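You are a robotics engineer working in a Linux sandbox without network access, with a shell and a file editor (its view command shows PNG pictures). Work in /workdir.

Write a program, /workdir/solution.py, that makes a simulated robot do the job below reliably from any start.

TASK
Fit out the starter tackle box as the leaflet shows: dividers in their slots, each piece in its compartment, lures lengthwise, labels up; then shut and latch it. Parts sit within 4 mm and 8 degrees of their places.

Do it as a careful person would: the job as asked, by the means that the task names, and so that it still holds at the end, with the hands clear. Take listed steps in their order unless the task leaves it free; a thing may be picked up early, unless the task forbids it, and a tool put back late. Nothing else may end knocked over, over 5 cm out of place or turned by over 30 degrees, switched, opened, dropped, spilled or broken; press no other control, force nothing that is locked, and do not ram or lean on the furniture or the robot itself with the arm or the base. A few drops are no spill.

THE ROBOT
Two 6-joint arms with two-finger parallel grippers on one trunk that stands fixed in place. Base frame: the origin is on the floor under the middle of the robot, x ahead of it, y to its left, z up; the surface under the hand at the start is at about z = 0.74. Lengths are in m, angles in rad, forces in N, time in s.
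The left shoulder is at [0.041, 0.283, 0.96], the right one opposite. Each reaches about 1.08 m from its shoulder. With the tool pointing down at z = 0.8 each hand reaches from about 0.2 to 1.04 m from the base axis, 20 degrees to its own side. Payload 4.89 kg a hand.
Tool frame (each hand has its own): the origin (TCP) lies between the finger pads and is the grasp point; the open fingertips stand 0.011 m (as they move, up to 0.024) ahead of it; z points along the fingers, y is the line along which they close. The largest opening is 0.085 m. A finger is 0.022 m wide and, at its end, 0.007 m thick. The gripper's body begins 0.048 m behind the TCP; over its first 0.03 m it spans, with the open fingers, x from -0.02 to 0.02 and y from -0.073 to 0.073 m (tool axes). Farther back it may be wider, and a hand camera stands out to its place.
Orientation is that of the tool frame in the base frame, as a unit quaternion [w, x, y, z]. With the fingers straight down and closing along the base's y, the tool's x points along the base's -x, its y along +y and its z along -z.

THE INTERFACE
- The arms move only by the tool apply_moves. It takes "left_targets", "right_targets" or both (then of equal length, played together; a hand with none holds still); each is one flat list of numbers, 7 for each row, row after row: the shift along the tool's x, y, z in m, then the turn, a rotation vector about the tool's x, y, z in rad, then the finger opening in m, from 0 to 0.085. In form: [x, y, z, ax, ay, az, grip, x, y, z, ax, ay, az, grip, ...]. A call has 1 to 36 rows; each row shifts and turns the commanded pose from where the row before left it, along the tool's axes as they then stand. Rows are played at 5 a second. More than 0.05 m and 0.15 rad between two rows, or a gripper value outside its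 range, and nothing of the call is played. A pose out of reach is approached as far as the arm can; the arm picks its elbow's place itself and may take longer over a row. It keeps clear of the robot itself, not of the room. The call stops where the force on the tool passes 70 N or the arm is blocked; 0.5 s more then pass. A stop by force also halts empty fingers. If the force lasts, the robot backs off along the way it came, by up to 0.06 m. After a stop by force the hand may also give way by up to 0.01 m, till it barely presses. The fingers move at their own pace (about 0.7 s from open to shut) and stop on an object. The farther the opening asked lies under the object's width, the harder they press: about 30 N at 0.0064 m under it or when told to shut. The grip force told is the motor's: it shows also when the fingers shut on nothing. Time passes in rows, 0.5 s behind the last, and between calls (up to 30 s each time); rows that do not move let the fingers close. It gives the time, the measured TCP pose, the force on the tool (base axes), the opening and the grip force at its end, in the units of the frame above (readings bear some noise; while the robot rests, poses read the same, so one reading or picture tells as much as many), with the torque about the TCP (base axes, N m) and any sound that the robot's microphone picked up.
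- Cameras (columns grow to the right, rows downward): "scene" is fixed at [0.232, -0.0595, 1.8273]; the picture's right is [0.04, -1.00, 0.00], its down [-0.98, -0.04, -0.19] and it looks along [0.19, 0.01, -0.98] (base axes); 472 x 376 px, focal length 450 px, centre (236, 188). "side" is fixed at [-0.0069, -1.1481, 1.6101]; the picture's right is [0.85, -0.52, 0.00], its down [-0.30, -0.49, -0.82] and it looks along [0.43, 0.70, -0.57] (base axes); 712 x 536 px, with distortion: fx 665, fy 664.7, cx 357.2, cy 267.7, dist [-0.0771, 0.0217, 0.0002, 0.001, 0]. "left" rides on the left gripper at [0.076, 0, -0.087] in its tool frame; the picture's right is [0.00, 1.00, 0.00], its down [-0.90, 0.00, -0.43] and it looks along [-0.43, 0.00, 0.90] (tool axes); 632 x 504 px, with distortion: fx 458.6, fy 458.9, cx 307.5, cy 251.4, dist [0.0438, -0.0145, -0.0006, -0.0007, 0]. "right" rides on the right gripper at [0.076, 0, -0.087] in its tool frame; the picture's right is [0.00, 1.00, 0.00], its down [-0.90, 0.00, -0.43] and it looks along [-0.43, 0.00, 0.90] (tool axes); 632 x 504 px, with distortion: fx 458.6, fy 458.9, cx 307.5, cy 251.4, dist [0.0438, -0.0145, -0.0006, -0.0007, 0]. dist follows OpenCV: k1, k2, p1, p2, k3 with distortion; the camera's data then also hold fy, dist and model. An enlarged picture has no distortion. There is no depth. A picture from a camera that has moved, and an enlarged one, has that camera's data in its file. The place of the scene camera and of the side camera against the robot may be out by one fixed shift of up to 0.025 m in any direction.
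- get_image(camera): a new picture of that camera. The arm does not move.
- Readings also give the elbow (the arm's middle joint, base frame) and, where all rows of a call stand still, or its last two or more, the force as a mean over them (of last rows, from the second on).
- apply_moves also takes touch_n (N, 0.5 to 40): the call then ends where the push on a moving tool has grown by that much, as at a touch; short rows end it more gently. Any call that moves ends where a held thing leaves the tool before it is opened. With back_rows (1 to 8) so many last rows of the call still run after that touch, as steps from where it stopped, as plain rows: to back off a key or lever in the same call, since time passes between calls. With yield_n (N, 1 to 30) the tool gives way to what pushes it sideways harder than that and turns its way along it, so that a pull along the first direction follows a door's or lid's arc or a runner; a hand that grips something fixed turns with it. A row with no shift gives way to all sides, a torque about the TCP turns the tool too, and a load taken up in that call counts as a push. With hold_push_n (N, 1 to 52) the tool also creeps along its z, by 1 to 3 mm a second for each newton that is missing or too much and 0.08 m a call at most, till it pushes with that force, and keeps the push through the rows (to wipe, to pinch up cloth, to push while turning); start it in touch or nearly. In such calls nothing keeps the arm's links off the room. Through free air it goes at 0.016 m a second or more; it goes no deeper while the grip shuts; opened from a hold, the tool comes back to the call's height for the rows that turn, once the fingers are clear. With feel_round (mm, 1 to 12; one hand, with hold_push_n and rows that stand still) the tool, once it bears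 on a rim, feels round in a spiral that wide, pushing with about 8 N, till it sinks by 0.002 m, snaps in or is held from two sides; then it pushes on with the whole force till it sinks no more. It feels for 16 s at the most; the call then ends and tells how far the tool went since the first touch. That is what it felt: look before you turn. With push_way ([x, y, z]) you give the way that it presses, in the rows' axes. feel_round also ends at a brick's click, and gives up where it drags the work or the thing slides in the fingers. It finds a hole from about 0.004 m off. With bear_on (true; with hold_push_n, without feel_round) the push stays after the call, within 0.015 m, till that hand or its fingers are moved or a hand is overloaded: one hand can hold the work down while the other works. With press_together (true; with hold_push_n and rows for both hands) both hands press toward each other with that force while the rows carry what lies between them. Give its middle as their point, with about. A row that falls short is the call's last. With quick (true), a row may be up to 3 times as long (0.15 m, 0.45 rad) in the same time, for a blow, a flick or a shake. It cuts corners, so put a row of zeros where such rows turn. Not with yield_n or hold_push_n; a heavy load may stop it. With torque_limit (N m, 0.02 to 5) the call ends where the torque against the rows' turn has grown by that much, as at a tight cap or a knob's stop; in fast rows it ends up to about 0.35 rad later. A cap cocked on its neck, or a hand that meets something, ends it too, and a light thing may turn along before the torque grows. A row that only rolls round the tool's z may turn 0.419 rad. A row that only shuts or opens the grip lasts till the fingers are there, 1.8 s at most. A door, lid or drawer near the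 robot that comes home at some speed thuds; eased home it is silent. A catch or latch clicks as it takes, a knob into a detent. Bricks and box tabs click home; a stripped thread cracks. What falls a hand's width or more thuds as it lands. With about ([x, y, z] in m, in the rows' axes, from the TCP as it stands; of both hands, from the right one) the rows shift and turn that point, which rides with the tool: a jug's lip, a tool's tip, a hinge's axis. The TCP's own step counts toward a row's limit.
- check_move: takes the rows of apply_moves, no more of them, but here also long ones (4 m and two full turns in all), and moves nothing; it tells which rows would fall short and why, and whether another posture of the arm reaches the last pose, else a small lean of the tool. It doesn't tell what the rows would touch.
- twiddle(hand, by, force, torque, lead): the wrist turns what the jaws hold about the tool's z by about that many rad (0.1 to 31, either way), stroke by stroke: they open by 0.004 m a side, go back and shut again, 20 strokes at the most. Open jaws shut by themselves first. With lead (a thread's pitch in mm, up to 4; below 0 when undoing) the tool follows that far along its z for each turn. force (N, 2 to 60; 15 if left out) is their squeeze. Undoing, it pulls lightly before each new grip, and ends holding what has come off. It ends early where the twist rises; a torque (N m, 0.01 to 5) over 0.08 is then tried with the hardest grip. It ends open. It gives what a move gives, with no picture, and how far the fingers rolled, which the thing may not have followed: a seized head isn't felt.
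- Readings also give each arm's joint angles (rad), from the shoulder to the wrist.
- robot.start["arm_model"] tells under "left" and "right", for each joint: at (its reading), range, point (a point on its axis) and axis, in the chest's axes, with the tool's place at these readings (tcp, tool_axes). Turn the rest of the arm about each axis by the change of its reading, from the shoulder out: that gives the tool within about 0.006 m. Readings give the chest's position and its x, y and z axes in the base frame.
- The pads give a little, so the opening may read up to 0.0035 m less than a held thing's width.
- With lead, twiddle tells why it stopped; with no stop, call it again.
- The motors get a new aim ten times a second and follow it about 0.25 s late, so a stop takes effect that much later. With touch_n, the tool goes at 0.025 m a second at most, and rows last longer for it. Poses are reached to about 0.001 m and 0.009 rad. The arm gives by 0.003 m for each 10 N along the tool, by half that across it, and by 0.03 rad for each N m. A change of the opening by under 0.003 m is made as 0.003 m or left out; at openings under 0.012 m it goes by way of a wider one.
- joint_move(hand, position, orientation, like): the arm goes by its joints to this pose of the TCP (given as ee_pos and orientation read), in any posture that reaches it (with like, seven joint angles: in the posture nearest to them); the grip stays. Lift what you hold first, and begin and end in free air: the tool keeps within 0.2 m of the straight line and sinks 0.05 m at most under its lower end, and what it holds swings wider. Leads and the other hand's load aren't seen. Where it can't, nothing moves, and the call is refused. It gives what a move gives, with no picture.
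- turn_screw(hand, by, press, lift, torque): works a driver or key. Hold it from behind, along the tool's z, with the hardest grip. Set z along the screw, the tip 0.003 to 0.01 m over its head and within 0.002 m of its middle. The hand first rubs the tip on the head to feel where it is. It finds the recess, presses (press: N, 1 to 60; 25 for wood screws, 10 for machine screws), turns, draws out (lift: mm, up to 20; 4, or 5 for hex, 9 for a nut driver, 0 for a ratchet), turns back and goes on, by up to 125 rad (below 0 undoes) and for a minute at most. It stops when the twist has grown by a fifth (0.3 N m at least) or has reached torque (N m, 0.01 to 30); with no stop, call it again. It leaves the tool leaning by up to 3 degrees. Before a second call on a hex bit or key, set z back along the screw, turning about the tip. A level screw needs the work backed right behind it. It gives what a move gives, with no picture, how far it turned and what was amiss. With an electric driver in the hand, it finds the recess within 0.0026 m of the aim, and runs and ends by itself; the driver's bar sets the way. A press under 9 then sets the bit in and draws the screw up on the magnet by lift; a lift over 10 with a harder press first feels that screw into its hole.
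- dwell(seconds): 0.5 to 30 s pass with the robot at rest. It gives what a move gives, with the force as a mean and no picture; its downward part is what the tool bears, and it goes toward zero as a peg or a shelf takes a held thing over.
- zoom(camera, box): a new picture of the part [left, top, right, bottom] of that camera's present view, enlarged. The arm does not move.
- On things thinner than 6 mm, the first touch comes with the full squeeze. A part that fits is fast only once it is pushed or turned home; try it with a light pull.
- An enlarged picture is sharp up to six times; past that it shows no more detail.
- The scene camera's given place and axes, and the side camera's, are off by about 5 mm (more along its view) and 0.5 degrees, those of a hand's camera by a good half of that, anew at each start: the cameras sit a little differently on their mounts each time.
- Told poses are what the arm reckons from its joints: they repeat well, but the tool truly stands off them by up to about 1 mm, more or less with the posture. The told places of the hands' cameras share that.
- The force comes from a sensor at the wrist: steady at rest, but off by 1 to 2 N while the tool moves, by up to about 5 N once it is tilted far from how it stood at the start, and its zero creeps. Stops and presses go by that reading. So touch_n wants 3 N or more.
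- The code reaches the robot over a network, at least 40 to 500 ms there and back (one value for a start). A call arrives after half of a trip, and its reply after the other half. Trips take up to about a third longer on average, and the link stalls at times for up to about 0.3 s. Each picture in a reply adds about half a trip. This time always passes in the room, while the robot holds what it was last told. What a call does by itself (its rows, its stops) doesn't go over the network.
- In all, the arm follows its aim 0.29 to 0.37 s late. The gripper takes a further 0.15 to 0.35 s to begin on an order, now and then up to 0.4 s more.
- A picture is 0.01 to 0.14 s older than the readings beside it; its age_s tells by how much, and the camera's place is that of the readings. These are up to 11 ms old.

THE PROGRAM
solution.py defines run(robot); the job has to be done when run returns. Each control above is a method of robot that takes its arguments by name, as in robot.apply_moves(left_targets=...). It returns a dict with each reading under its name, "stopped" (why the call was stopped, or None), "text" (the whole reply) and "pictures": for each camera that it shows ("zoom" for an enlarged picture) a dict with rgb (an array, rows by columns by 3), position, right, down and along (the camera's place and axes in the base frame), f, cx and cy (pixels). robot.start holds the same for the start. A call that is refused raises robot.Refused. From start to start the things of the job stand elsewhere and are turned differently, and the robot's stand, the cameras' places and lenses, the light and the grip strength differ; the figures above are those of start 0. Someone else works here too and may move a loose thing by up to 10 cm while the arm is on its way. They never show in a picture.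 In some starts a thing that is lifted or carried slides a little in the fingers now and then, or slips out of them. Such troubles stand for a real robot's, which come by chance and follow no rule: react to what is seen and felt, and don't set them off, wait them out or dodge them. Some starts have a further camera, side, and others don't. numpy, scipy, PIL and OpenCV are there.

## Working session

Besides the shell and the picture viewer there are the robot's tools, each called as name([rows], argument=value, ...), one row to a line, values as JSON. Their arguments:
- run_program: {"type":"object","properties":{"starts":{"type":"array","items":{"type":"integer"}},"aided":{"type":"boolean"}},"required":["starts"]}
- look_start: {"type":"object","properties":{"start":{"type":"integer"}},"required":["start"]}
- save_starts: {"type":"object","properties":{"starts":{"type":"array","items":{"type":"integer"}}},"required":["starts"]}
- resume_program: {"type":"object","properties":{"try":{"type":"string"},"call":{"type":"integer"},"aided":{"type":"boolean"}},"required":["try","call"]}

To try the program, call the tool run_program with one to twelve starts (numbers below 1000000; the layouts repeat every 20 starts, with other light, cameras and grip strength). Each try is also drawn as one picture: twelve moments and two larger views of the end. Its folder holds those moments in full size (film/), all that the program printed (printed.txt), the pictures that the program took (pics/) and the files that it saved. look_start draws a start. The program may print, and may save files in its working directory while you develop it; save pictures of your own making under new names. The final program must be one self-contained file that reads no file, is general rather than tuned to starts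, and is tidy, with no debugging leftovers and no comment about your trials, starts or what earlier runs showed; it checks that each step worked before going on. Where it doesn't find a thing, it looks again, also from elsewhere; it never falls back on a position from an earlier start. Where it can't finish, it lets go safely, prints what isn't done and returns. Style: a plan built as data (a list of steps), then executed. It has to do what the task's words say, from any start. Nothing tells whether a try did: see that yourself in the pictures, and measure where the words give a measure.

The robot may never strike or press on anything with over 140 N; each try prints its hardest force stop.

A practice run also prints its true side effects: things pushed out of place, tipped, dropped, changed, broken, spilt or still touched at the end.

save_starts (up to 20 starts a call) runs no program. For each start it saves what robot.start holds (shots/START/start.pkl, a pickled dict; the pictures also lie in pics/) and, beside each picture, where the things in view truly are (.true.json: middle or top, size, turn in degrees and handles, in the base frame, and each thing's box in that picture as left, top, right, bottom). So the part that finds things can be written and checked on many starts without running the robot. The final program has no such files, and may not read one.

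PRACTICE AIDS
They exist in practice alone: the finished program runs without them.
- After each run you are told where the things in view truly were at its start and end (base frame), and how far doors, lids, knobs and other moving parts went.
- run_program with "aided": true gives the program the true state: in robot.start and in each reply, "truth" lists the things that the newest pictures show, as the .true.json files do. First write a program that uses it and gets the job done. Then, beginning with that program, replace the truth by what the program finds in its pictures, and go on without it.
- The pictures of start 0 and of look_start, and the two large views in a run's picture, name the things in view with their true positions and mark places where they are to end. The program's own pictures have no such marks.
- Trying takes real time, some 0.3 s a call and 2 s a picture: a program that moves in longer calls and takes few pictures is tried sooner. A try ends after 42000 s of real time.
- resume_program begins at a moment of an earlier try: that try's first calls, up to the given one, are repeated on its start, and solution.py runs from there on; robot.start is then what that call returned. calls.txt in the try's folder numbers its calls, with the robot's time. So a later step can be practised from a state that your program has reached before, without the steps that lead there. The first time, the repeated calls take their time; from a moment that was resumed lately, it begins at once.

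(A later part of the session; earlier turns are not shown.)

```bash
cd /workdir; cat src/28_fallen.py; grep -n "left the tool" runs/067_start366/calls.txt | cut -c1-200; sed -n '395,470p' runs/067_start366/calls.txt | cut -c1-120
```

```text
# ---------------------------------------------------------------- finding a piece that has fallen

RADIAL = np.c_[circle(1, 28), np.zeros(28)]
# How much a piece's colours count beside its edges, and the least rating by which it is
# found; plain colours are the most easily mistaken.
COLOUR_WEIGHT = 0.4
LEAST_FALLEN = {"pink": 0.33, "blue": 0.52, "green": 0.52, "purple": 0.52, "red": 0.52,
                "yellow": 0.6, "dark": 0.6, "white": 0.72}


def edges_of(picture, part, frame):
    """Points on the edges that a piece shows to a picture, and the directions across them."""
    if not part.rims:
        return silhouette(picture, frame.world(surface(part)))
    radial = np.tile(RADIAL, (len(part.rims), 1))
    radii, heights = np.repeat([rim[:2] for rim in part.rims], len(RADIAL), axis=0).T
    points = radial * radii[:, None] + heights[:, None] * UP
    sight = frame.local(picture.position) - points
    shown = ((sight * radial).sum(1) > 0) | (heights == part.height * (sight[0, 2] > 0))
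    across = np.cross(np.cross(UP, radial), sight)[shown] @ frame.axes.T
    return frame.world(points[shown]), across / np.linalg.norm(across, axis=1, keepdims=True)


def skin_of(picture, part, frame):
    """The patches of a piece that a picture sees: colours, points, and each point's share."""
    if not part.rims:
        centre, (outline, _) = centre_of(part, frame), silhouette(picture, frame.world(surface(part)), 20)
        return [(part.colours, np.concatenate([centre + (outline - centre) * k for k in (0.4, 0.75)]),
                 np.full(40, 1 / 40))]
    patches = [(part.rims[0][2], 0.018 * RADIAL, -UP, 0.01),
               (part.rims[-1][2], 0.018 * RADIAL + part.height * UP, UP, 0.01)]
    patches += [(colour, radius * RADIAL + (low + high) / 2 * UP, RADIAL, high - low)
                for (radius, low, colour), (_, high, _) in zip(part.rims, part.rims[1:])]
    sight = frame.local(picture.position) - part.height / 2 * UP
    areas = np.array([np.maximum(normal @ sight, np.zeros(len(RADIAL))) * size for *_, normal, size in patches])
    return [((colour,), frame.world(points[area > 0]), area[area > 0] / areas.sum())
            for (colour, points, *_), area in zip(patches, areas) if area.any()]


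def rate_skin(picture, part, frame, changes):
    """For each change of the pose, from 0 to 1: do the piece's colours show?"""
    rating = 0
    for colours, points, shares in skin_of(picture, part, frame):
        tones, free = picture.tones(displaced(points, centre_of(part, frame), changes))
        rating = rating + (likeness(tones, *colours) * free) @ shares
    return rating


def rate_edges(picture, part, frame, changes, reach):
    """For each change of the pose: do the piece's edges show, and its colours between them?"""
    centre, (points, across) = centre_of(part, frame), edges_of(picture, part, frame)
    along = np.cross(across, points - picture.position)
    along /= np.linalg.norm(along, axis=1, keepdims=True)
    logs, free = picture.sample(displaced(points + reach * np.array([across, -across, along, -along]), centre, changes))
    steps = np.linalg.norm(logs[:, ::2] - logs[:, 1::2], axis=-1)
    rating = seen_mean((steps[:, 0] - steps[:, 1]) / (steps.sum(1) + 0.3), free.all(1), 0.75)
    return rating + COLOUR_WEIGHT * rate_skin(picture, part, frame, changes)


class Ballot:
    """Lets a picture vote for the centres at which a piece may lie."""

    def __init__(self, picture, part, centres):
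        self.picture, self.part = picture, part
        self.pixels = (picture.project(centres) / 2).astype(np.float32)
        slopes = cv2.Sobel(picture.logs, -1, 1, 0) + 1j * cv2.Sobel(picture.logs, -1, 0, 1)
        edges = (slopes ** 2).sum(-1) / ((abs(slopes) ** 2).sum(-1) + 0.5)
        layers = {"straight": edges.real, "slanting": edges.imag}
        for colours in [rim[2:] for rim in part.rims] or [part.colours]:
            layers[colours] = 0.7 * COLOUR_WEIGHT * likeness(tones_of(*picture.tint_of(picture.logs)), *colours)
        self.layers = {key: cv2.pyrDown(cv2.GaussianBlur(np.float32(layer * picture.free), (0, 0), 1.5))
                       for key, layer in layers.items()}

    def votes(self, frame):
        """How well each centre suits the piece if it is turned as in `frame`."""
        project, votes = self.picture.project, 0
        edges, across = edges_of(self.picture, self.part, frame)
        ways = (project(edges + 1e-4 * across) - project(edges)) @ [1, 1j]
        ways = (ways / abs(ways)) ** 2 / len(ways)
        for key, points, weights in [("straight", edges, ways.real), ("slanting", edges, ways.imag),
                                     *skin_of(self.picture, self.part, frame)]:
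            cells = np.round((project(points) - project(centre_of(self.part, frame))) / 2).astype(int)
            reach = abs(cells).max()
            kernel = np.zeros((2 * reach + 1,) * 2)
            np.add.at(kernel, tuple((cells + reach).T[::-1]), weights)
            votes = votes + cv2.filter2D(self.layers[key], -1, kernel, borderType=cv2.BORDER_CONSTANT)
        return cv2.remap(votes, self.pixels, None, cv2.INTER_LINEAR)


def attitude(yaw, tilt):
    """Axes whose x is raised by `tilt` and whose y stays level."""
    return spin(yaw) @ turn([0, -tilt, 0])


def attitudes(part):
    """A coarse choice of the ways in which a piece may be turned."""
    if part.kind == "lure":
        return [attitude(yaw, tilt) for yaw in np.arange(24) * np.pi / 12 for tilt in (-0.8, -0.4, 0, 0.4, 0.8)]
    return [attitude(yaw, tilt) for tilt in ALL_ROUND[:7 if part.rims else 1]
            for yaw in np.linspace(0, 2 * np.pi, max(1, round(16 * np.sin(tilt))), endpoint=False)]


def underside(part, axes):
    """How far under its centre a part reaches when it is turned so."""
    return -((surface(part) - part.height / 2 * UP) @ axes[2]).min()


def likely_poses(pictures, part, place, solids):
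    """The poses round a place, outside the solid things, for which the pictures vote most:
    of all, and of each tilt."""
    floor = Frame(*place.xy, 0)
    centres = np.stack([floor.world(grid(0.08, 0.08, 0.002, z)).reshape(-1, 3) for z in np.arange(0.008, 0.06, 0.003)])
    clear = gap_to_blocks(centres[..., None, :], solids) > part.height / 2 - 0.004
    ballots, poses = [Ballot(picture, part, centres) for picture in pictures], []
    for axes in attitudes(part):
        votes = sum(ballot.votes(frame_about(part, floor.world(0.025 * UP), axes)) for ballot in ballots)
        votes *= clear & (centres[..., 2] > TABLE + underside(part, axes) - 0.004)
        for _ in range(4 if part.kind == "ball" else 1):
            centre = centres.reshape(-1, 3)[votes.argmax()]
            poses.append((votes.max(), frame_about(part, centre, axes)))
            votes[np.linalg.norm(centres - centre, axis=-1) < 0.01] = 0
    frames = [frame for _, frame in sorted(poses, key=lambda entry: -entry[0])]
    best_of_tilt = {tuple(np.round(frame.axes[2], 2)): frame for frame in reversed(frames)}
    return list(dict.fromkeys([*frames[:5], *best_of_tilt.values()]))


def label_rating(pictures, part, frame):
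    """How well a tin's label shows; middling if it is turned away from all the pictures."""
    facing = [picture for picture in pictures if frame.local(picture.position)[2] > 0.04]
    return fit_part(facing, part, frame, LOOSE / 3, rate_label)[1] if facing else 0.35


def hooks_rating(picture, part, frame, side):
    """How well the shank of the tail hook shows, as a thin line, on one side of a lure."""
    along = np.linspace(-0.032, -0.019, 14) - (part.length - 0.073) / 5
    lines = np.broadcast_arrays(along, side * np.arange(0.0085, 0.0166, 0.0004)[:, None], part.height / 2)
    logs, free = picture.sample(frame.world(np.stack(lines, -1)))
    logs = logs.mean(1)
    return free.all() * np.sqrt(max(((logs[3:-3] - logs[:-6]) * (logs[3:-3] - logs[6:])).sum(1).max(), 0))


def squared_up(part, frame, ground):
    """The same pose without the turns that make no difference, and lying flat or on edge
    if it nearly does. `ground` tells the level of what is under a place."""
    x, _, z = frame.axes.T
    centre = centre_of(part, frame)
    yaw, tilt = (np.arctan2(-z[1], -z[0]), np.arccos(z[2])) if part.rims else (frame.yaw, np.arcsin(x[2]))
    square = attitude(yaw, np.round(tilt / (np.pi / 2)) * np.pi / 2)
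    level = TABLE + ground(Frame(*centre[:2], 0))
    lowest, sunk = level + underside(part, square), centre[2] < level + underside(part, frame.axes) - 0.004
    if abs(wrap(4 * tilt)) < (1.75 if sunk else 1) and centre[2] < lowest + 0.004:
        return frame_about(part, np.r_[centre[:2], lowest], square)
    return frame_about(part, centre, attitude(yaw, tilt))


def cuts_box(part, frame, solids):
    """Whether a tin would reach into a wall of the box or through a divider."""
    walls = [block for block in solids if block.name in ("wall", *DIVIDERS)]
    return bool(part.rims) and gap_to_blocks(inside(part, frame, 0.8), walls) < 0


def is_plausible(pictures, part, frame, solids):
    """A piece shows some of its colours, and is not inside something else."""
    colours = np.mean([rate_skin(picture, part, frame, np.zeros((1, 6))) for picture in pictures])
    clear = gap_to_blocks(centre_of(part, frame)[None], solids) > part.height / 2 - 0.005
    return colours > 0.2 and clear and not cuts_box(part, frame, solids)


def fit_fallen(pictures, part, place, solids, ground):
    """A piece near a place, however it lies: the piece with its hooks on the side on which
    they show, and its pose or else None."""
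    def fit(start):
        return fit_part(pictures, body, start, [0.005] * 3 + [0.3 * (part.kind != "ball")] * 3, rate_edges)

    body = shaded(part)._replace(axis=0.0)
    fits = [found for found in map(fit, likely_poses(pictures, body, place, solids))
            if is_plausible(pictures, body, found[0], solids)]
    frame, rating = max(fits, key=lambda found: found[1], default=(None, 0))
    if rating < LEAST_FALLEN[part.colours[0]]:
        return part, None
    if part.rims:
        fits = (frame, rating), fit(changed(body, frame, np.r_[0, 0, 0, np.pi * frame.axes[:, 0]]))
        frame, _ = max(fits, key=lambda found: found[1] + 0.5 * label_rating(pictures, body, found[0]))
    frame = squared_up(body, frame, ground)
    if part.kind == "lure":
        side = max((-1, 1), key=lambda side: sum(hooks_rating(picture, body, frame, side) for picture in pictures))
        part = part._replace(axis=-side * abs(part.axis))
    return part, frame_of(frame.world([0, -part.axis, 0]), frame.axes)


395 830.7 s get_image
396 834.8 s apply_moves
397 835.0 s get_image
398 837.8 s apply_moves
399 839.6 s apply_moves
400 843.5 s apply_moves
401 845.6 s apply_moves
402 848.4 s apply_moves
403 850.1 s apply_moves
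404 851.2 s apply_moves
405 853.1 s apply_moves
406 853.4 s get_image
407 857.4 s apply_moves
408 857.6 s get_image
409 862.6 s apply_moves
410 866.2 s apply_moves
411 866.5 s get_image
412 868.6 s apply_moves
413 869.0 s get_image
414 870.5 s apply_moves
415 872.0 s apply_moves
416 874.1 s apply_moves
417 875.6 s apply_moves
418 877.3 s apply_moves
419 879.0 s apply_moves
420 882.2 s apply_moves
421 882.5 s get_image
422 884.7 s apply_moves
423 887.8 s apply_moves
424 889.4 s apply_moves
425 891.5 s apply_moves
426 893.2 s apply_moves
427 895.2 s apply_moves
428 895.4 s get_image
429 899.5 s apply_moves
430 899.7 s get_image
431 904.1 s apply_moves
432 904.4 s get_image
433 906.5 s apply_moves
434 906.8 s get_image
435 908.3 s apply_moves
436 909.8 s apply_moves
437 912.0 s apply_moves
438 913.5 s apply_moves
439 915.2 s apply_moves
440 917.0 s apply_moves
441 919.7 s apply_moves
442 922.3 s apply_moves
443 922.6 s get_image
444 925.1 s apply_moves
445 925.3 s get_image
446 929.0 s apply_moves
447 929.3 s get_image
448 933.0 s apply_moves
449 933.3 s get_image
450 941.4 s apply_moves
451 941.6 s get_image
452 953.8 s apply_moves
453 954.0 s get_image
454 960.2 s apply_moves
455 960.5 s get_image
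456 964.2 s apply_moves
457 964.5 s get_image
458 972.6 s apply_moves
459 972.9 s get_image
460 976.6 s apply_moves
461 976.9 s get_image
462 988.8 s apply_moves
463 989.1 s get_image
464 993.2 s apply_moves
465 993.4 s get_image
466 997.2 s apply_moves
467 997.5 s get_image
468 1005.6 s apply_moves
469 1005.9 s get_image
470 1009.6 s apply_moves
```

```bash
cd /workdir; cat dev/common.py; cat dev/r357.py; cat dev/a2.py
```

```text
import sys,time; sys.path.insert(0,'/workdir')
import tools; exec(tools.src())
np.set_printoptions(precision=2,suppress=True,linewidth=170)
def named(truth):
    out={}; k=0; c=0
    for t in truth:
        n=t['name']
        if n=='divider': n=f'divider {k}'; k+=1
        elif n=='crankbait': n=('green crankbait','purple crankbait')[c]; c+=1
        elif 'box' in n: n='box'
        elif 'sinker' in n: n='sinker'
        out[n]=t
    return out
def tframe(t): return Frame(*t['centre'][:2],np.radians(t['yaw']))
def surveys():
    for run in ('008','012'):
        for s,L in tools.logs(run).items():
            yield s,[Picture(e['pic'],e['tool'],e['gap']) for e in L if e['name']=='survey'],named(L[0]['truth'])
def named(truth):
    out={}; k=1; c=0
    for t in truth:
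        n=t['name']
        if n=='divider': n=f'divider {k}'; k+=1
        elif n=='crankbait': n=('green crankbait','purple crankbait')[c]; c+=1
        elif n.endswith('tackle box'): n='box'
        elif 'sinker' in n: n='sinker'
        out[n]=t
    return out
def rgb(e):
    r=e['pic']['rgb']; return r if r.ndim==3 else cv2.imdecode(r,1)[...,::-1].copy()
def mkpic(e,hide=True):
    d=dict(e['pic']); d['rgb']=rgb(e); p=Picture(d,e['tool'],e['gap'],e['fix'],e['load'] if hide else np.zeros((0,4)),e['wood']); p.data=d; return p
import glob,pickle
def load(run,s): return pickle.load(open(glob.glob(f'/workdir/runs/{run}_start{s}/log.pkl')[0],'rb'))
def starts(run): return sorted(int(f.split('start')[1].split('/')[0]) for f in glob.glob(f'/workdir/runs/{run}_start*/log.pkl'))
def relog(run,s):
    L=load(run,s)
    for hand in HANDS:
        E=[e for e in L if e['hand']==hand]; S=[e for e in E if e['name'] in('views_of_table','survey_pictures')][:5 if run!='020' else 4]
        w=np.median([mkpic({**e,'wood':None}).table for e in S],0)
        for e in E: e['wood']=w
    return L
def fake(run,s,e,L):
    """a Job in the state of log entry e"""
    class R: start=tools.start(0)
    job=Job(R()); room=pickle.load(open(glob.glob(f'/workdir/runs/{run}_start{s}/room.pkl')[0],'rb'))
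    job.table=(Frame(*room['table'][0],0),room['table'][1]); job.leaflet=Frame(*room['leaflet']); job.box=Frame(*e['box'])
    T={}
    for x in L:
        if x['time']<=e['time'] and len([t for t in x['truth'] if t['name']=='divider'])==6: T.update(named(x['truth']))
    T0=named(L[0]['truth']); job.rack=Frame(*np.mean([T0[n]['centre'][:2] for n in DIVIDERS],0),np.radians(T0['divider 1']['yaw']))
    for n in PARTS:
        t=T[n]; job.seen[n]=Frame(*t['centre'][:2],np.radians(t['yaw'])+np.pi/2*(n in DIVIDERS),t['foot_top_z'][0]-TABLE)
    for h in HANDS: job.arms.aim[h]=PARK[h].copy()
    job.arms.aim[e['hand']]=e['tool'].copy()
    return job
def state(run,s,e,L=None):
    class R: start=tools.start(0)
    job=Job(R()); room=pickle.load(open(glob.glob(f'/workdir/runs/{run}_start{s}/room.pkl')[0],'rb'))
    job.table=(Frame(*room['table'][0],0),room['table'][1]); job.leaflet=Frame(*room['leaflet']); job.box=Frame(*e['box'])
    job.seen={n:frame_of(*v) for n,v in e['seen'].items()}; job.arms.aim={h:PARK[h].copy() for h in HANDS}; job.lid=e['lid']
    if e.get('rack'): job.rack=Frame(*e['rack'])
    elif L: T0=named(L[0]['truth']); job.rack=Frame(*np.mean([T0[n]['centre'][:2] for n in DIVIDERS],0),np.radians(T0['divider 1']['yaw']))
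    return job
def _rig(self):
    self.rack=Frame(.579,.267,np.radians(-89)); self.bar=None
    for n in DIVIDERS[:5]: self.seen[n]=self.place(n)
    self.lose('divider 6',Frame(.551,.140,0),True)
Job.rig=_rig; PLAN[3:]=[[Step('rig')],[Step('stow',('divider 6',))],*ROLLS]; ROUNDS=1


import pickle, traceback, inspect, builtins
EV=open('events.txt','w')
def print(*a): builtins.print(*a,file=EV,flush=True)
np.set_printoptions(precision=1,suppress=True,linewidth=170)
def named(truth):
    out={}; k=1; c=0
    for t in truth:
        n=t['name']
        if n=='divider': n=f'divider {k}'; k+=1
        elif n=='crankbait': n=('green crankbait','purple crankbait')[c]; c+=1
        elif n.endswith('tackle box'): n='box'
        elif 'sinker' in n: n='sinker'
        out[n]=t
    return out
def tframe(t): return Frame(*t['centre'][:2],np.radians(t['yaw']))
LOG=[]; Plain=Job
class Job(Plain):
    tag=''; truth={}
    def __init__(self,robot):
        job=self
        class R:
            def __getattr__(s,n): return getattr(robot,n)
            def apply_moves(s,**k):
                r=robot.apply_moves(**k)
                if r['stopped'] and 'as was asked' not in r['stopped']: print('  %.0f STOP'%r['time'],r['stopped'][:110])
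                for l in r['text'].split('\n'):
                    if 'heard' in l: print('  %.0f'%r['time'],l)
                return r
            def get_image(s,**k):
                r=robot.get_image(**k); job.rawpic=r['pictures'][k['camera']]; job.raw=r.get('truth',[]); job.truth=named(job.raw); return r
        super().__init__(R())
    def now(self): return '  %.0f'%self.arms.reading['time']
    def picture(self,hand):
        p=super().picture(hand); d=dict(self.rawpic); st=[f.function for f in inspect.stack()[1:6] if f.function not in('view','<listcomp>','views_of')]
        d['rgb']=cv2.imencode('.jpg',d['rgb'][...,::-1],[cv2.IMWRITE_JPEG_QUALITY,95,cv2.IMWRITE_JPEG_SAMPLING_FACTOR,cv2.IMWRITE_JPEG_SAMPLING_FACTOR_444])[1]
        LOG.append(dict(name=st[0],by=st[1],part=self.tag,hand=hand,pic=d,truth=self.raw,tool=p.tool,gap=self.arms.gap(hand),fix=self.fix[hand],load=self.arms.load[hand],wood=self.wood[hand],seen={n:(f.origin,f.axes) for n,f in self.seen.items()},time=self.arms.reading['time'],lid=self.lid,rack=self.rack and (*self.rack.xy,self.rack.yaw),box=self.box and (*self.box.xy,self.box.yaw)))
        return p
    def attempt(self,step):
        self.tag=step.arguments[0] if step.arguments else step.action; print('%.0f >'%self.arms.reading['time'],describe(step))
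        ok=super().attempt(step)
        if 'box' in self.truth and self.tag in PIECES and self.tag in self.truth:
            B=tframe(self.truth['box']); t=self.truth[self.tag]; print('  RESULT',self.tag,(B.local(t['centre'])[:2]-PLACES[self.tag][:2])*1e3,'yaw %.0f tilt %.0f'%(np.degrees(wrap(np.radians(t['yaw'])-B.yaw)),t['tilt']),'boxerr',B.local(self.box.origin)[:2]*1e3)
        if step.action=='take_stock' and self.box: print('  seen',len(self.seen),'rack',self.rack and self.rack.xy*1e3,'bar',self.bar and self.bar.xy*1e3)
        pickle.dump(dict(table=self.table and (self.table[0].xy,self.table[1]),leaflet=self.leaflet and (*self.leaflet.xy,self.leaflet.yaw)),open('room.pkl','wb'))
        return ok
    def carry_out(self,step):
        try: super().carry_out(step)
        except Trouble: raise
        except Exception: print('  Error',traceback.format_exc()[-600:]); raise
    def hand_over(self):
        print(self.now(),'hand over'); super().hand_over(); self.picture(self.grasp.hand); self.inhand()
    def see_held_divider(self,frame):
        f=super().see_held_divider(frame); t=min([t for t in self.raw if t['name']=='divider'],key=lambda t:np.linalg.norm(t['centre']-frame.origin))
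        print('  held: before',(centre_of(DIVIDER,frame)-t['centre'])@frame.axes*1e3,'after',(centre_of(DIVIDER,f)-t['centre'])@frame.axes*1e3,'turn',np.degrees(Rotation.from_matrix(frame.axes.T@f.axes).as_rotvec())); return f
    def inhand(self):
        g=self.grasp; tool=self.arms.measured(g.hand); c=[t for t in self.raw if np.linalg.norm(t['centre']-tool[:3])<.06]
        if c: print('  inhand',(c[0]['centre']-tool[:3])@tool_axes(tool)*1e3,'tilt',c[0]['tilt'],'tool %.0f'%np.degrees(np.hypot(*tool[3:5])))
    def examine_all_round(self,name,frame):
        ok=super().examine_all_round(name,frame); D=[t for t in self.raw if t['name']=='divider'] if name in DIVIDERS else [self.truth[name]] if name in self.truth else []
        if ok and D:
            f=self.seen[name]; c=centre_of(PARTS[name],f); t=min(D,key=lambda t:np.linalg.norm(t['centre']-c)); e=(c-t['centre'])*1e3
            print(self.now(),'ALLERR' if np.linalg.norm(e)>4 else 'all',name,e,'tilt %.0f true %.0f'%(np.degrees(np.arccos(f.axes[2,2])),t['tilt']),'box',self.box.local(c)*1e3,self.ways(name)[0][0].kind)
        else: print(self.now(),'MISS all',name,'at',self.box.local(frame.origin)*1e3,'true',[(self.box.local(t['centre'])*1e3,t['tilt']) for t in D if name in PIECES])
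        return ok
    def pick(self,g):
        print(self.now(),'pick',g.hand,self.ways(g.name)[g.way][0].kind,g.way,'lean',g.lean,g.fork and round(np.degrees(g.lid)) or '','room %.1f'%(self.grasp_room(g)*1e3)); super().pick(g)
    def lift_free(self,g,shape,unloaded):
        ok=super().lift_free(g,shape,unloaded); print(self.now(),'lift',g.name,ok,'%.1f N'%(self.arms.weigh(g.hand)-unloaded)); return ok
    def drag(self,name,shift,turn_by):
        print(self.now(),'drag',name,shift@self.box.axes*1e3,'%.0f'%np.degrees(turn_by)); super().drag(name,shift,turn_by)
    def set_aside(self):
        print(self.now(),'set aside'); super().set_aside()
    def locate(self,name,pictures,frame,reach):
        ok=super().locate(name,pictures,frame,reach)
        if not ok: print(self.now(),'MISS',name,len(pictures))
        elif name in PIECES and name in self.truth:
            e=(self.seen[name].xy-self.truth[name]['centre'][:2])*1e3
            if np.linalg.norm(e)>2.5: print(self.now(),'LOCERR',name,e,len(pictures))
        return ok
    def follow_box(self,picture,reach=.005):
        old=self.box; ok=super().follow_box(picture,reach); d=np.linalg.norm(old.xy-self.box.xy)
        if not ok or d>.002: print(self.now(),'BOX',ok,'%.1f'%(d*1e3),inspect.stack()[1].function)
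        return ok
    def touch_down(self,*a):
        r=super().touch_down(*a); print(self.now(),'touch %.1f'%(r[1]*1e3)); return r
_se=slot_error
def slot_error(p,f):
    e=_se(p,f)
    if e>.001: print('  slot error %.1f'%(e*1e3))
    return e
_run=run
def run(robot):
    try: _run(robot)
    except Exception: print(traceback.format_exc()); builtins.print('CRASH')
    pickle.dump(LOG,open('log.pkl','wb'))
```

```bash
cd /workdir; ls runs/067_start366/pics | grep png | tr '\n' ' ' | cut -c1-2400; echo; cat runs/067_start366/pics/$(ls runs/067_start366/pics | grep json | tail -1); python3 - <<'E'
import glob,cv2,numpy as np,os
fs=sorted(glob.glob('runs/067_start366/pics/*.png'))
i=[k for k,f in enumerate(fs) if int(os.path.basename(f)[:3])>=470][:30]
ims=[]
for k in i:
    im=cv2.resize(cv2.imread(fs[k]),(316,252)); cv2.putText(im,os.path.basename(fs[k])[:-4],(5,20),0,.6,(0,0,255),2); ims.append(im)
cv2.imwrite('/tmp/m.png',np.vstack([np.hstack(ims[r*6:r*6+6]) for r in range(5)]))
E
```

```text
000_left.png 000_right.png 000_scene.png 000_side.png 002_left.png 003_right.png 006_left.png 007_right.png 009_left.png 010_right.png 013_left.png 014_right.png 016_left.png 017_right.png 022_left.png 024_left.png 027_left.png 029_left.png 032_left.png 036_right.png 039_right.png 041_right.png 044_right.png 046_right.png 050_left.png 061_left.png 070_left.png 078_left.png 081_left.png 091_left.png 099_left.png 107_left.png 110_left.png 119_left.png 127_left.png 135_left.png 139_right.png 144_right.png 146_left.png 160_left.png 167_left.png 175_left.png 179_right.png 183_right.png 186_left.png 199_left.png 207_left.png 214_left.png 218_right.png 222_right.png 224_left.png 238_left.png 245_left.png 253_left.png 255_left.png 257_left.png 266_left.png 273_left.png 275_left.png 277_left.png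 286_left.png 293_left.png 297_right.png 301_right.png 303_left.png 305_left.png 318_left.png 325_left.png 335_left.png 344_left.png 347_left.png 349_left.png 357_left.png 364_left.png 374_left.png 377_right.png 379_right.png 388_right.png 390_right.png 398_right.png 400_right.png 402_right.png 404_right.png 413_right.png 420_right.png 422_right.png 425_left.png 427_left.png 436_left.png 443_left.png 445_left.png 455_left.png 457_left.png 460_right.png 462_right.png 470_right.png 477_right.png 480_right.png 482_right.png 484_right.png 493_right.png 495_right.png 497_right.png 499_right.png 501_right.png 504_right.png 506_right.png 508_right.png 510_right.png 512_right.png 514_right.png 516_right.png 518_right.png 521_right.png 523_right.png 532_left.png 534_left.png 536_left.png 539_left.png 541_left.png 551_left.png 553_left.png 555_left.png 557_left.png 559_left.png 569_left.png 571_left.png 573_left.png 575_left.png 577_left.png 588_left.png 590_left.png 592_left.png 594_left.png 596_left.png 606_left.png 608_left.png 610_left.png 613_left.png 615_left.png 624_left.png 626_left.png 628_left.png 630_left.png 632_left.png 644_right.png 646_right.png 648_right.png 650_right.png 652_right.png 664_left.png 666_left.png 668_left.png 670_left.png 672_left.png 681_left.png 683_left.png 685_left.png 687_left.png 689_left.png 700_left.png 702_left.png 704_left.png 706_left.png 708_left.png 718_left.png 720_left.png 722_left.png 725_left.png 727_left.png 736_left.png 738_left.png 740_left.png 742_left.png 744_left.png 754_left.png 757_left.png 759_left.png 761_left.png 763_left.png 77

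{"position": [0.544, 0.1328, 0.9742], "right": [0.8638, 0.504, -0.0045], "down": [0.4833, -0.8257, 0.2908], "along": [0.1428, -0.2533, -0.9568], "f": 458.6, "cx": 307.5, "cy": 251.4, "fy": 458.9, "dist": [0.0438, -0.0145, -0.0006, -0.0007, 0], "model": "radial", "age_s": 0.028}
```

View /tmp/m.png

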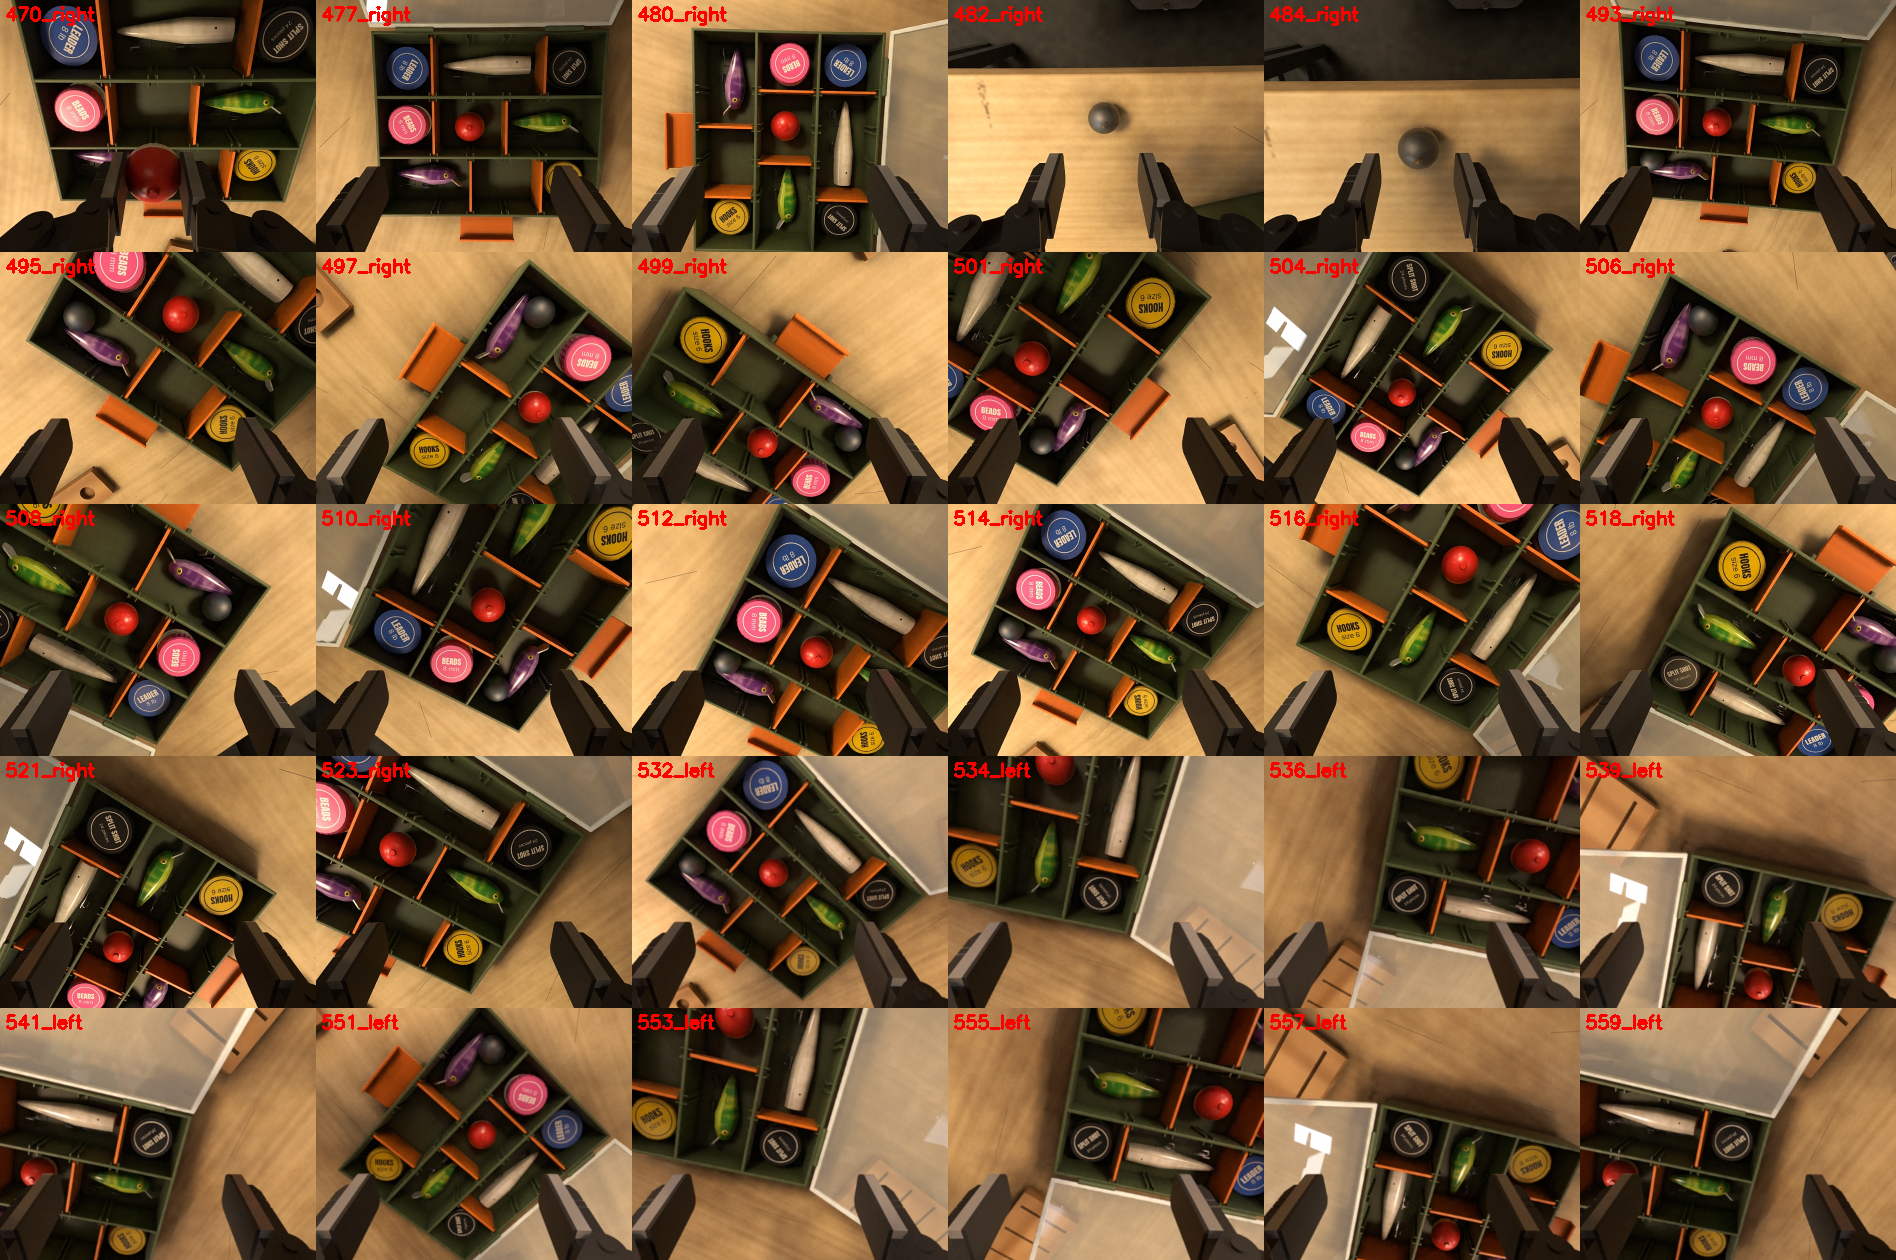

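```bash
cd /workdir; cat src/20_picture.py; grep -n "sinker" src/*.py; cat tools.py | head -40
```

```text
# ---------------------------------------------------------------- pictures

class Picture:
    """A hand camera's picture. `fix` corrects the camera's told place: a shift and a
    turn in its own axes. The hand itself and what it holds are masked out; `hides`
    may be set to a function that tells which other points are out of sight."""

    def __init__(self, data, tool, opening, fix, load, table):
        self.tool, self.hides = tool, None
        self.told = np.array(data["position"]), np.c_[data["right"], data["down"], data["along"]]
        self.lens = np.array(data.get("dist", np.zeros(5)), float)
        self.focal = np.array([data["f"], data.get("fy", data["f"])])
        self.middle = np.array([data["cx"], data["cy"]])
        self.logs = np.log(cv2.GaussianBlur(data["rgb"].astype(np.float32), (0, 0), 0.7) + 6)
        self.correct(np.zeros(6))
        self.free = np.ones(self.logs.shape[:2], np.float32)
        self.hide(np.r_[finger_outline(opening), load])
        self.correct(fix)
        self.balance(table)

    def balance(self, usual):
        self.table = table_colour(self.logs[::4, ::4][self.free[::4, ::4] > 0], usual)

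    def correct(self, fix):
        self.position = self.told[0] + self.told[1] @ fix[:3]
        self.axes = self.told[1] @ turn(fix[3:])

    def hide(self, balls):
        for ball in placed(balls, self.tool[None])[0]:
            depth = (ball[:3] - self.position) @ self.axes[:, 2]
            if depth > 0.03:
                u, v = self.project(ball[:3])
                radius = 1.15 * self.focal[0] * ball[3] / depth
                cv2.circle(self.free, (int(u), int(v)), int(radius) + 2, 0, -1)

    def cover(self, block, margin):
        """Masks out what a block hides."""
        lattice = np.array(list(product(np.linspace(-1, 1, 9), repeat=3)))
        points = block.centre + (lattice * (block.half + margin)) @ block.axes.T
        points = points[(points - self.position) @ self.axes[:, 2] > 0.02]
        if len(points):
            hull = cv2.convexHull(np.round(self.project(points)).astype(np.int32))
            cv2.fillConvexPoly(self.free, hull, 0)

    def project(self, points):
        seen = (np.asarray(points) - self.position) @ self.axes
        x, y = np.moveaxis(seen[..., :2] / np.maximum(seen[..., 2:], 1e-3), -1, 0)
        k1, k2, p1, p2, k3 = self.lens
        r = np.minimum(x * x + y * y, 1.5)
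        gain = 1 + r * (k1 + r * (k2 + r * k3))
        bent = np.stack([x * gain + 2 * p1 * x * y + p2 * (r + 2 * x * x),
                         y * gain + 2 * p2 * x * y + p1 * (r + 2 * y * y)], -1)
        return self.middle + self.focal * bent

    def rays(self, pixels):
        matrix = np.array([[self.focal[0], 0, self.middle[0]], [0, self.focal[1], self.middle[1]],
                           [0, 0, 1]])
        flat = cv2.undistortPoints(np.array(pixels, float).reshape(-1, 1, 2), matrix, self.lens)
        return np.c_[flat[:, 0], np.ones(len(flat))] @ self.axes.T

    def slide(self, points, z):
        """Where the lines of sight through the points cross the level z."""
        sight = np.asarray(points) - self.position
        return self.position + sight * ((z - self.position[2]) / sight[..., 2])[..., None]

    def sample(self, points):
        """Log colours at the points, and whether each one is in view."""
        pixels = self.project(points).astype(np.float32)
        shape = pixels.shape[:-1]
        pixels = np.resize(pixels, (-(-pixels.size // 1024), 512, 2))
        colours = cv2.remap(self.logs, pixels, None, cv2.INTER_LINEAR, borderMode=cv2.BORDER_REPLICATE)
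        free = cv2.remap(self.free, pixels, None, cv2.INTER_LINEAR)
        count = int(np.prod(shape))
        free = free.ravel()[:count].reshape(shape) > 0.99
        return (colours.reshape(-1, 3)[:count].reshape(*shape, 3),
                free & ~self.hides(self, points) if self.hides else free)

    def tint_of(self, logs):
        logs = logs - self.table
        return -np.diff(logs, axis=-1) - NEUTRAL, logs.mean(-1)

    def tints(self, points):
        """Tint and lightness at the points, and whether each one is in view."""
        logs, free = self.sample(points)
        return *self.tint_of(logs), free

    def tones(self, points):
        """Hue, saturation and lightness at the points, and whether each one is in view."""
        tint, light, free = self.tints(points)
        return tones_of(tint, light), free


def tones_of(tint, light):
    a, b = np.moveaxis(tint, -1, 0)
    return np.degrees(np.arctan2(b, a)), np.hypot(a, b), light


def table_colour(logs, usual=None):
    """The log colour of the wood among the pixels; `usual` is how it looked before."""
    tint, light = -np.diff(logs, axis=1), logs.mean(1)
    warm, yellow = tint.T
    if usual is None:
        wood = (warm + yellow > 0.4) & (warm > 0.1) & (warm < 0.5) & (yellow < 0.8)
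    else:
        wood = np.linalg.norm(tint + np.diff(usual), axis=1) < 0.09
    wood &= light > np.percentile(light, 95) - 0.7
    if wood.mean() < 0.08:
        return np.median(logs, 0) if usual is None else usual
    return np.median(logs[wood], 0)


def likeness(tones, *colours):
    """From 0 to 1, how well the tones fit one of the named colours."""
    best = 0.0
    for ranges in (COLOURS[colour] for colour in colours):
        middle = np.mean(ranges[0])
        values = ((tones[0] - middle + 180) % 360 - 180 + middle, *tones[1:])
        fit = 1.0
        for value, (low, high), soft in zip(values, ranges, (8, 0.08, 0.2)):
            fit = fit * np.clip(0.5 + np.minimum(value - low, high - value) / soft, 0, 1)
        best = np.maximum(best, fit)
    return best.astype(np.float32)


def finger_outline(opening):
    """Balls that hide the fingers from the hand's own camera."""
    half, tip = opening / 2, finger_tip(opening)
    balls = [(x, s * (half + 0.004), tip - z, 0.0065) for s in (-1, 1)
             for x in (-0.008, 0, 0.008) for z in np.arange(0.003, 0.04, 0.005)]
    balls += [(0.004, s * (half + y), tip - z, 0.011) for s in (-1, 1)
              for y, z in ((0.007, 0.028), (0.010, 0.040), (0.022, 0.044), (0.028, 0.054))]
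    return np.array(balls)


def grid(half_u, half_v, step, z):
    """Points of a level raster; the first index runs along u, the second along v."""
    u, v = (np.arange(-round(half / step), round(half / step) + 1) * step
            for half in (half_u, half_v))
    return np.stack(np.broadcast_arrays(u[:, None], v[None], z), -1)


def peak_offset(values, index):
    """Where between the samples a peak lies."""
    a, b, c = values[index - 1:index + 2]
    return 0.5 * (a - c) / min(a - 2 * b + c, -1e-9)


src/00_head.py:33:# The least force that raises one side of the box. Of the parts, only the sinker weighs as much.
src/00_head.py:72:    "sinker": Part("ball", ("dark",), 0.0273, 0.025, 0.026, 0.0185),
src/50_plan.py:21:    "bobber": compartment("middle", 1, 3), "sinker": compartment("front", 2, 4),
import pickle, json, numpy as np, cv2
from PIL import Image
def start(i): return pickle.load(open(f'/workdir/shots/{i}/start.pkl','rb'))
def truth(i,c='scene'): return json.load(open(f'/workdir/shots/{i}/pics/000_{c}.true.json'))['things']
def sheet(ims,cols,path,scale=1):
    h=max(i.shape[0] for i in ims); w=max(i.shape[1] for i in ims)
    rows=(len(ims)+cols-1)//cols
    S=np.zeros((rows*h,cols*w,3),np.uint8)
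    for k,i in enumerate(ims):
        if i.ndim==2: i=np.dstack([i]*3)
        S[k//cols*h:k//cols*h+i.shape[0],k%cols*w:k%cols*w+i.shape[1]]=i
    if scale!=1: S=cv2.resize(S,None,fx=scale,fy=scale,interpolation=cv2.INTER_CUBIC if scale>1 else cv2.INTER_AREA)
    Image.fromarray(S).save(path)
def loadlog(run):
    import glob
    return pickle.load(open(glob.glob(f'/workdir/runs/{run}*/log.pkl')[0],'rb'))
def pics(run): return [(n,list(r['pictures'].values())[0],r) for n,r in loadlog(run) if r['pictures']]
def Rz(a): return np.array([[np.cos(a),-np.sin(a),0],[np.sin(a),np.cos(a),0],[0,0,1]])
def ray(p,uv):
    if 'dist' in p and p['dist'] is not None:
        K=np.array([[p['f'],0,p['cx']],[0,p.get('fy',p['f']),p['cy']],[0,0,1]])
        x,y=cv2.undistortPoints(np.array([[uv]],float),K,np.array(p['dist']))[0,0]
    else: x,y=(uv[0]-p['cx'])/p['f'],(uv[1]-p['cy'])/p['f']
    d=p['along']+x*p['right']+y*p['down']; return d/np.linalg.norm(d)
def onz(p,uv,z):
    d=ray(p,uv); return p['position']+d*(z-p['position'][2])/d[2]
def tri(*obs):
    A=np.zeros((3,3));b=np.zeros(3)
    for p,uv in obs:
        d=ray(p,uv); M=np.eye(3)-np.outer(d,d); A+=M; b+=M@p['position']
    return np.linalg.solve(A,b)
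def proj(p,P):
    d=np.asarray(P,float)-p['position']; z=d@p['along']; x=d@p['right']/z; y=d@p['down']/z
    if p.get('dist') is not None:
        k1,k2,p1,p2,k3=p['dist']; r=np.minimum(x*x+y*y,1.5); g=1+k1*r+k2*r*r
        x,y=x*g+2*p1*x*y+p2*(r+2*x*x),y*g+p1*(r+2*y*y)+2*p2*x*y
    return np.stack([p['cx']+p['f']*x,p['cy']+p.get('fy',p['f'])*y],-1)
def ortho(p,z,x0=1.3,x1=.1,y0=.8,y1=-.9,res=.004):
    X,Y=np.meshgrid(np.arange(x0,x1,-res),np.arange(y0,y1,-res),indexing='ij')
    uv=proj(p,np.dstack([X,Y,X*0+z])).astype(np.float32)
```

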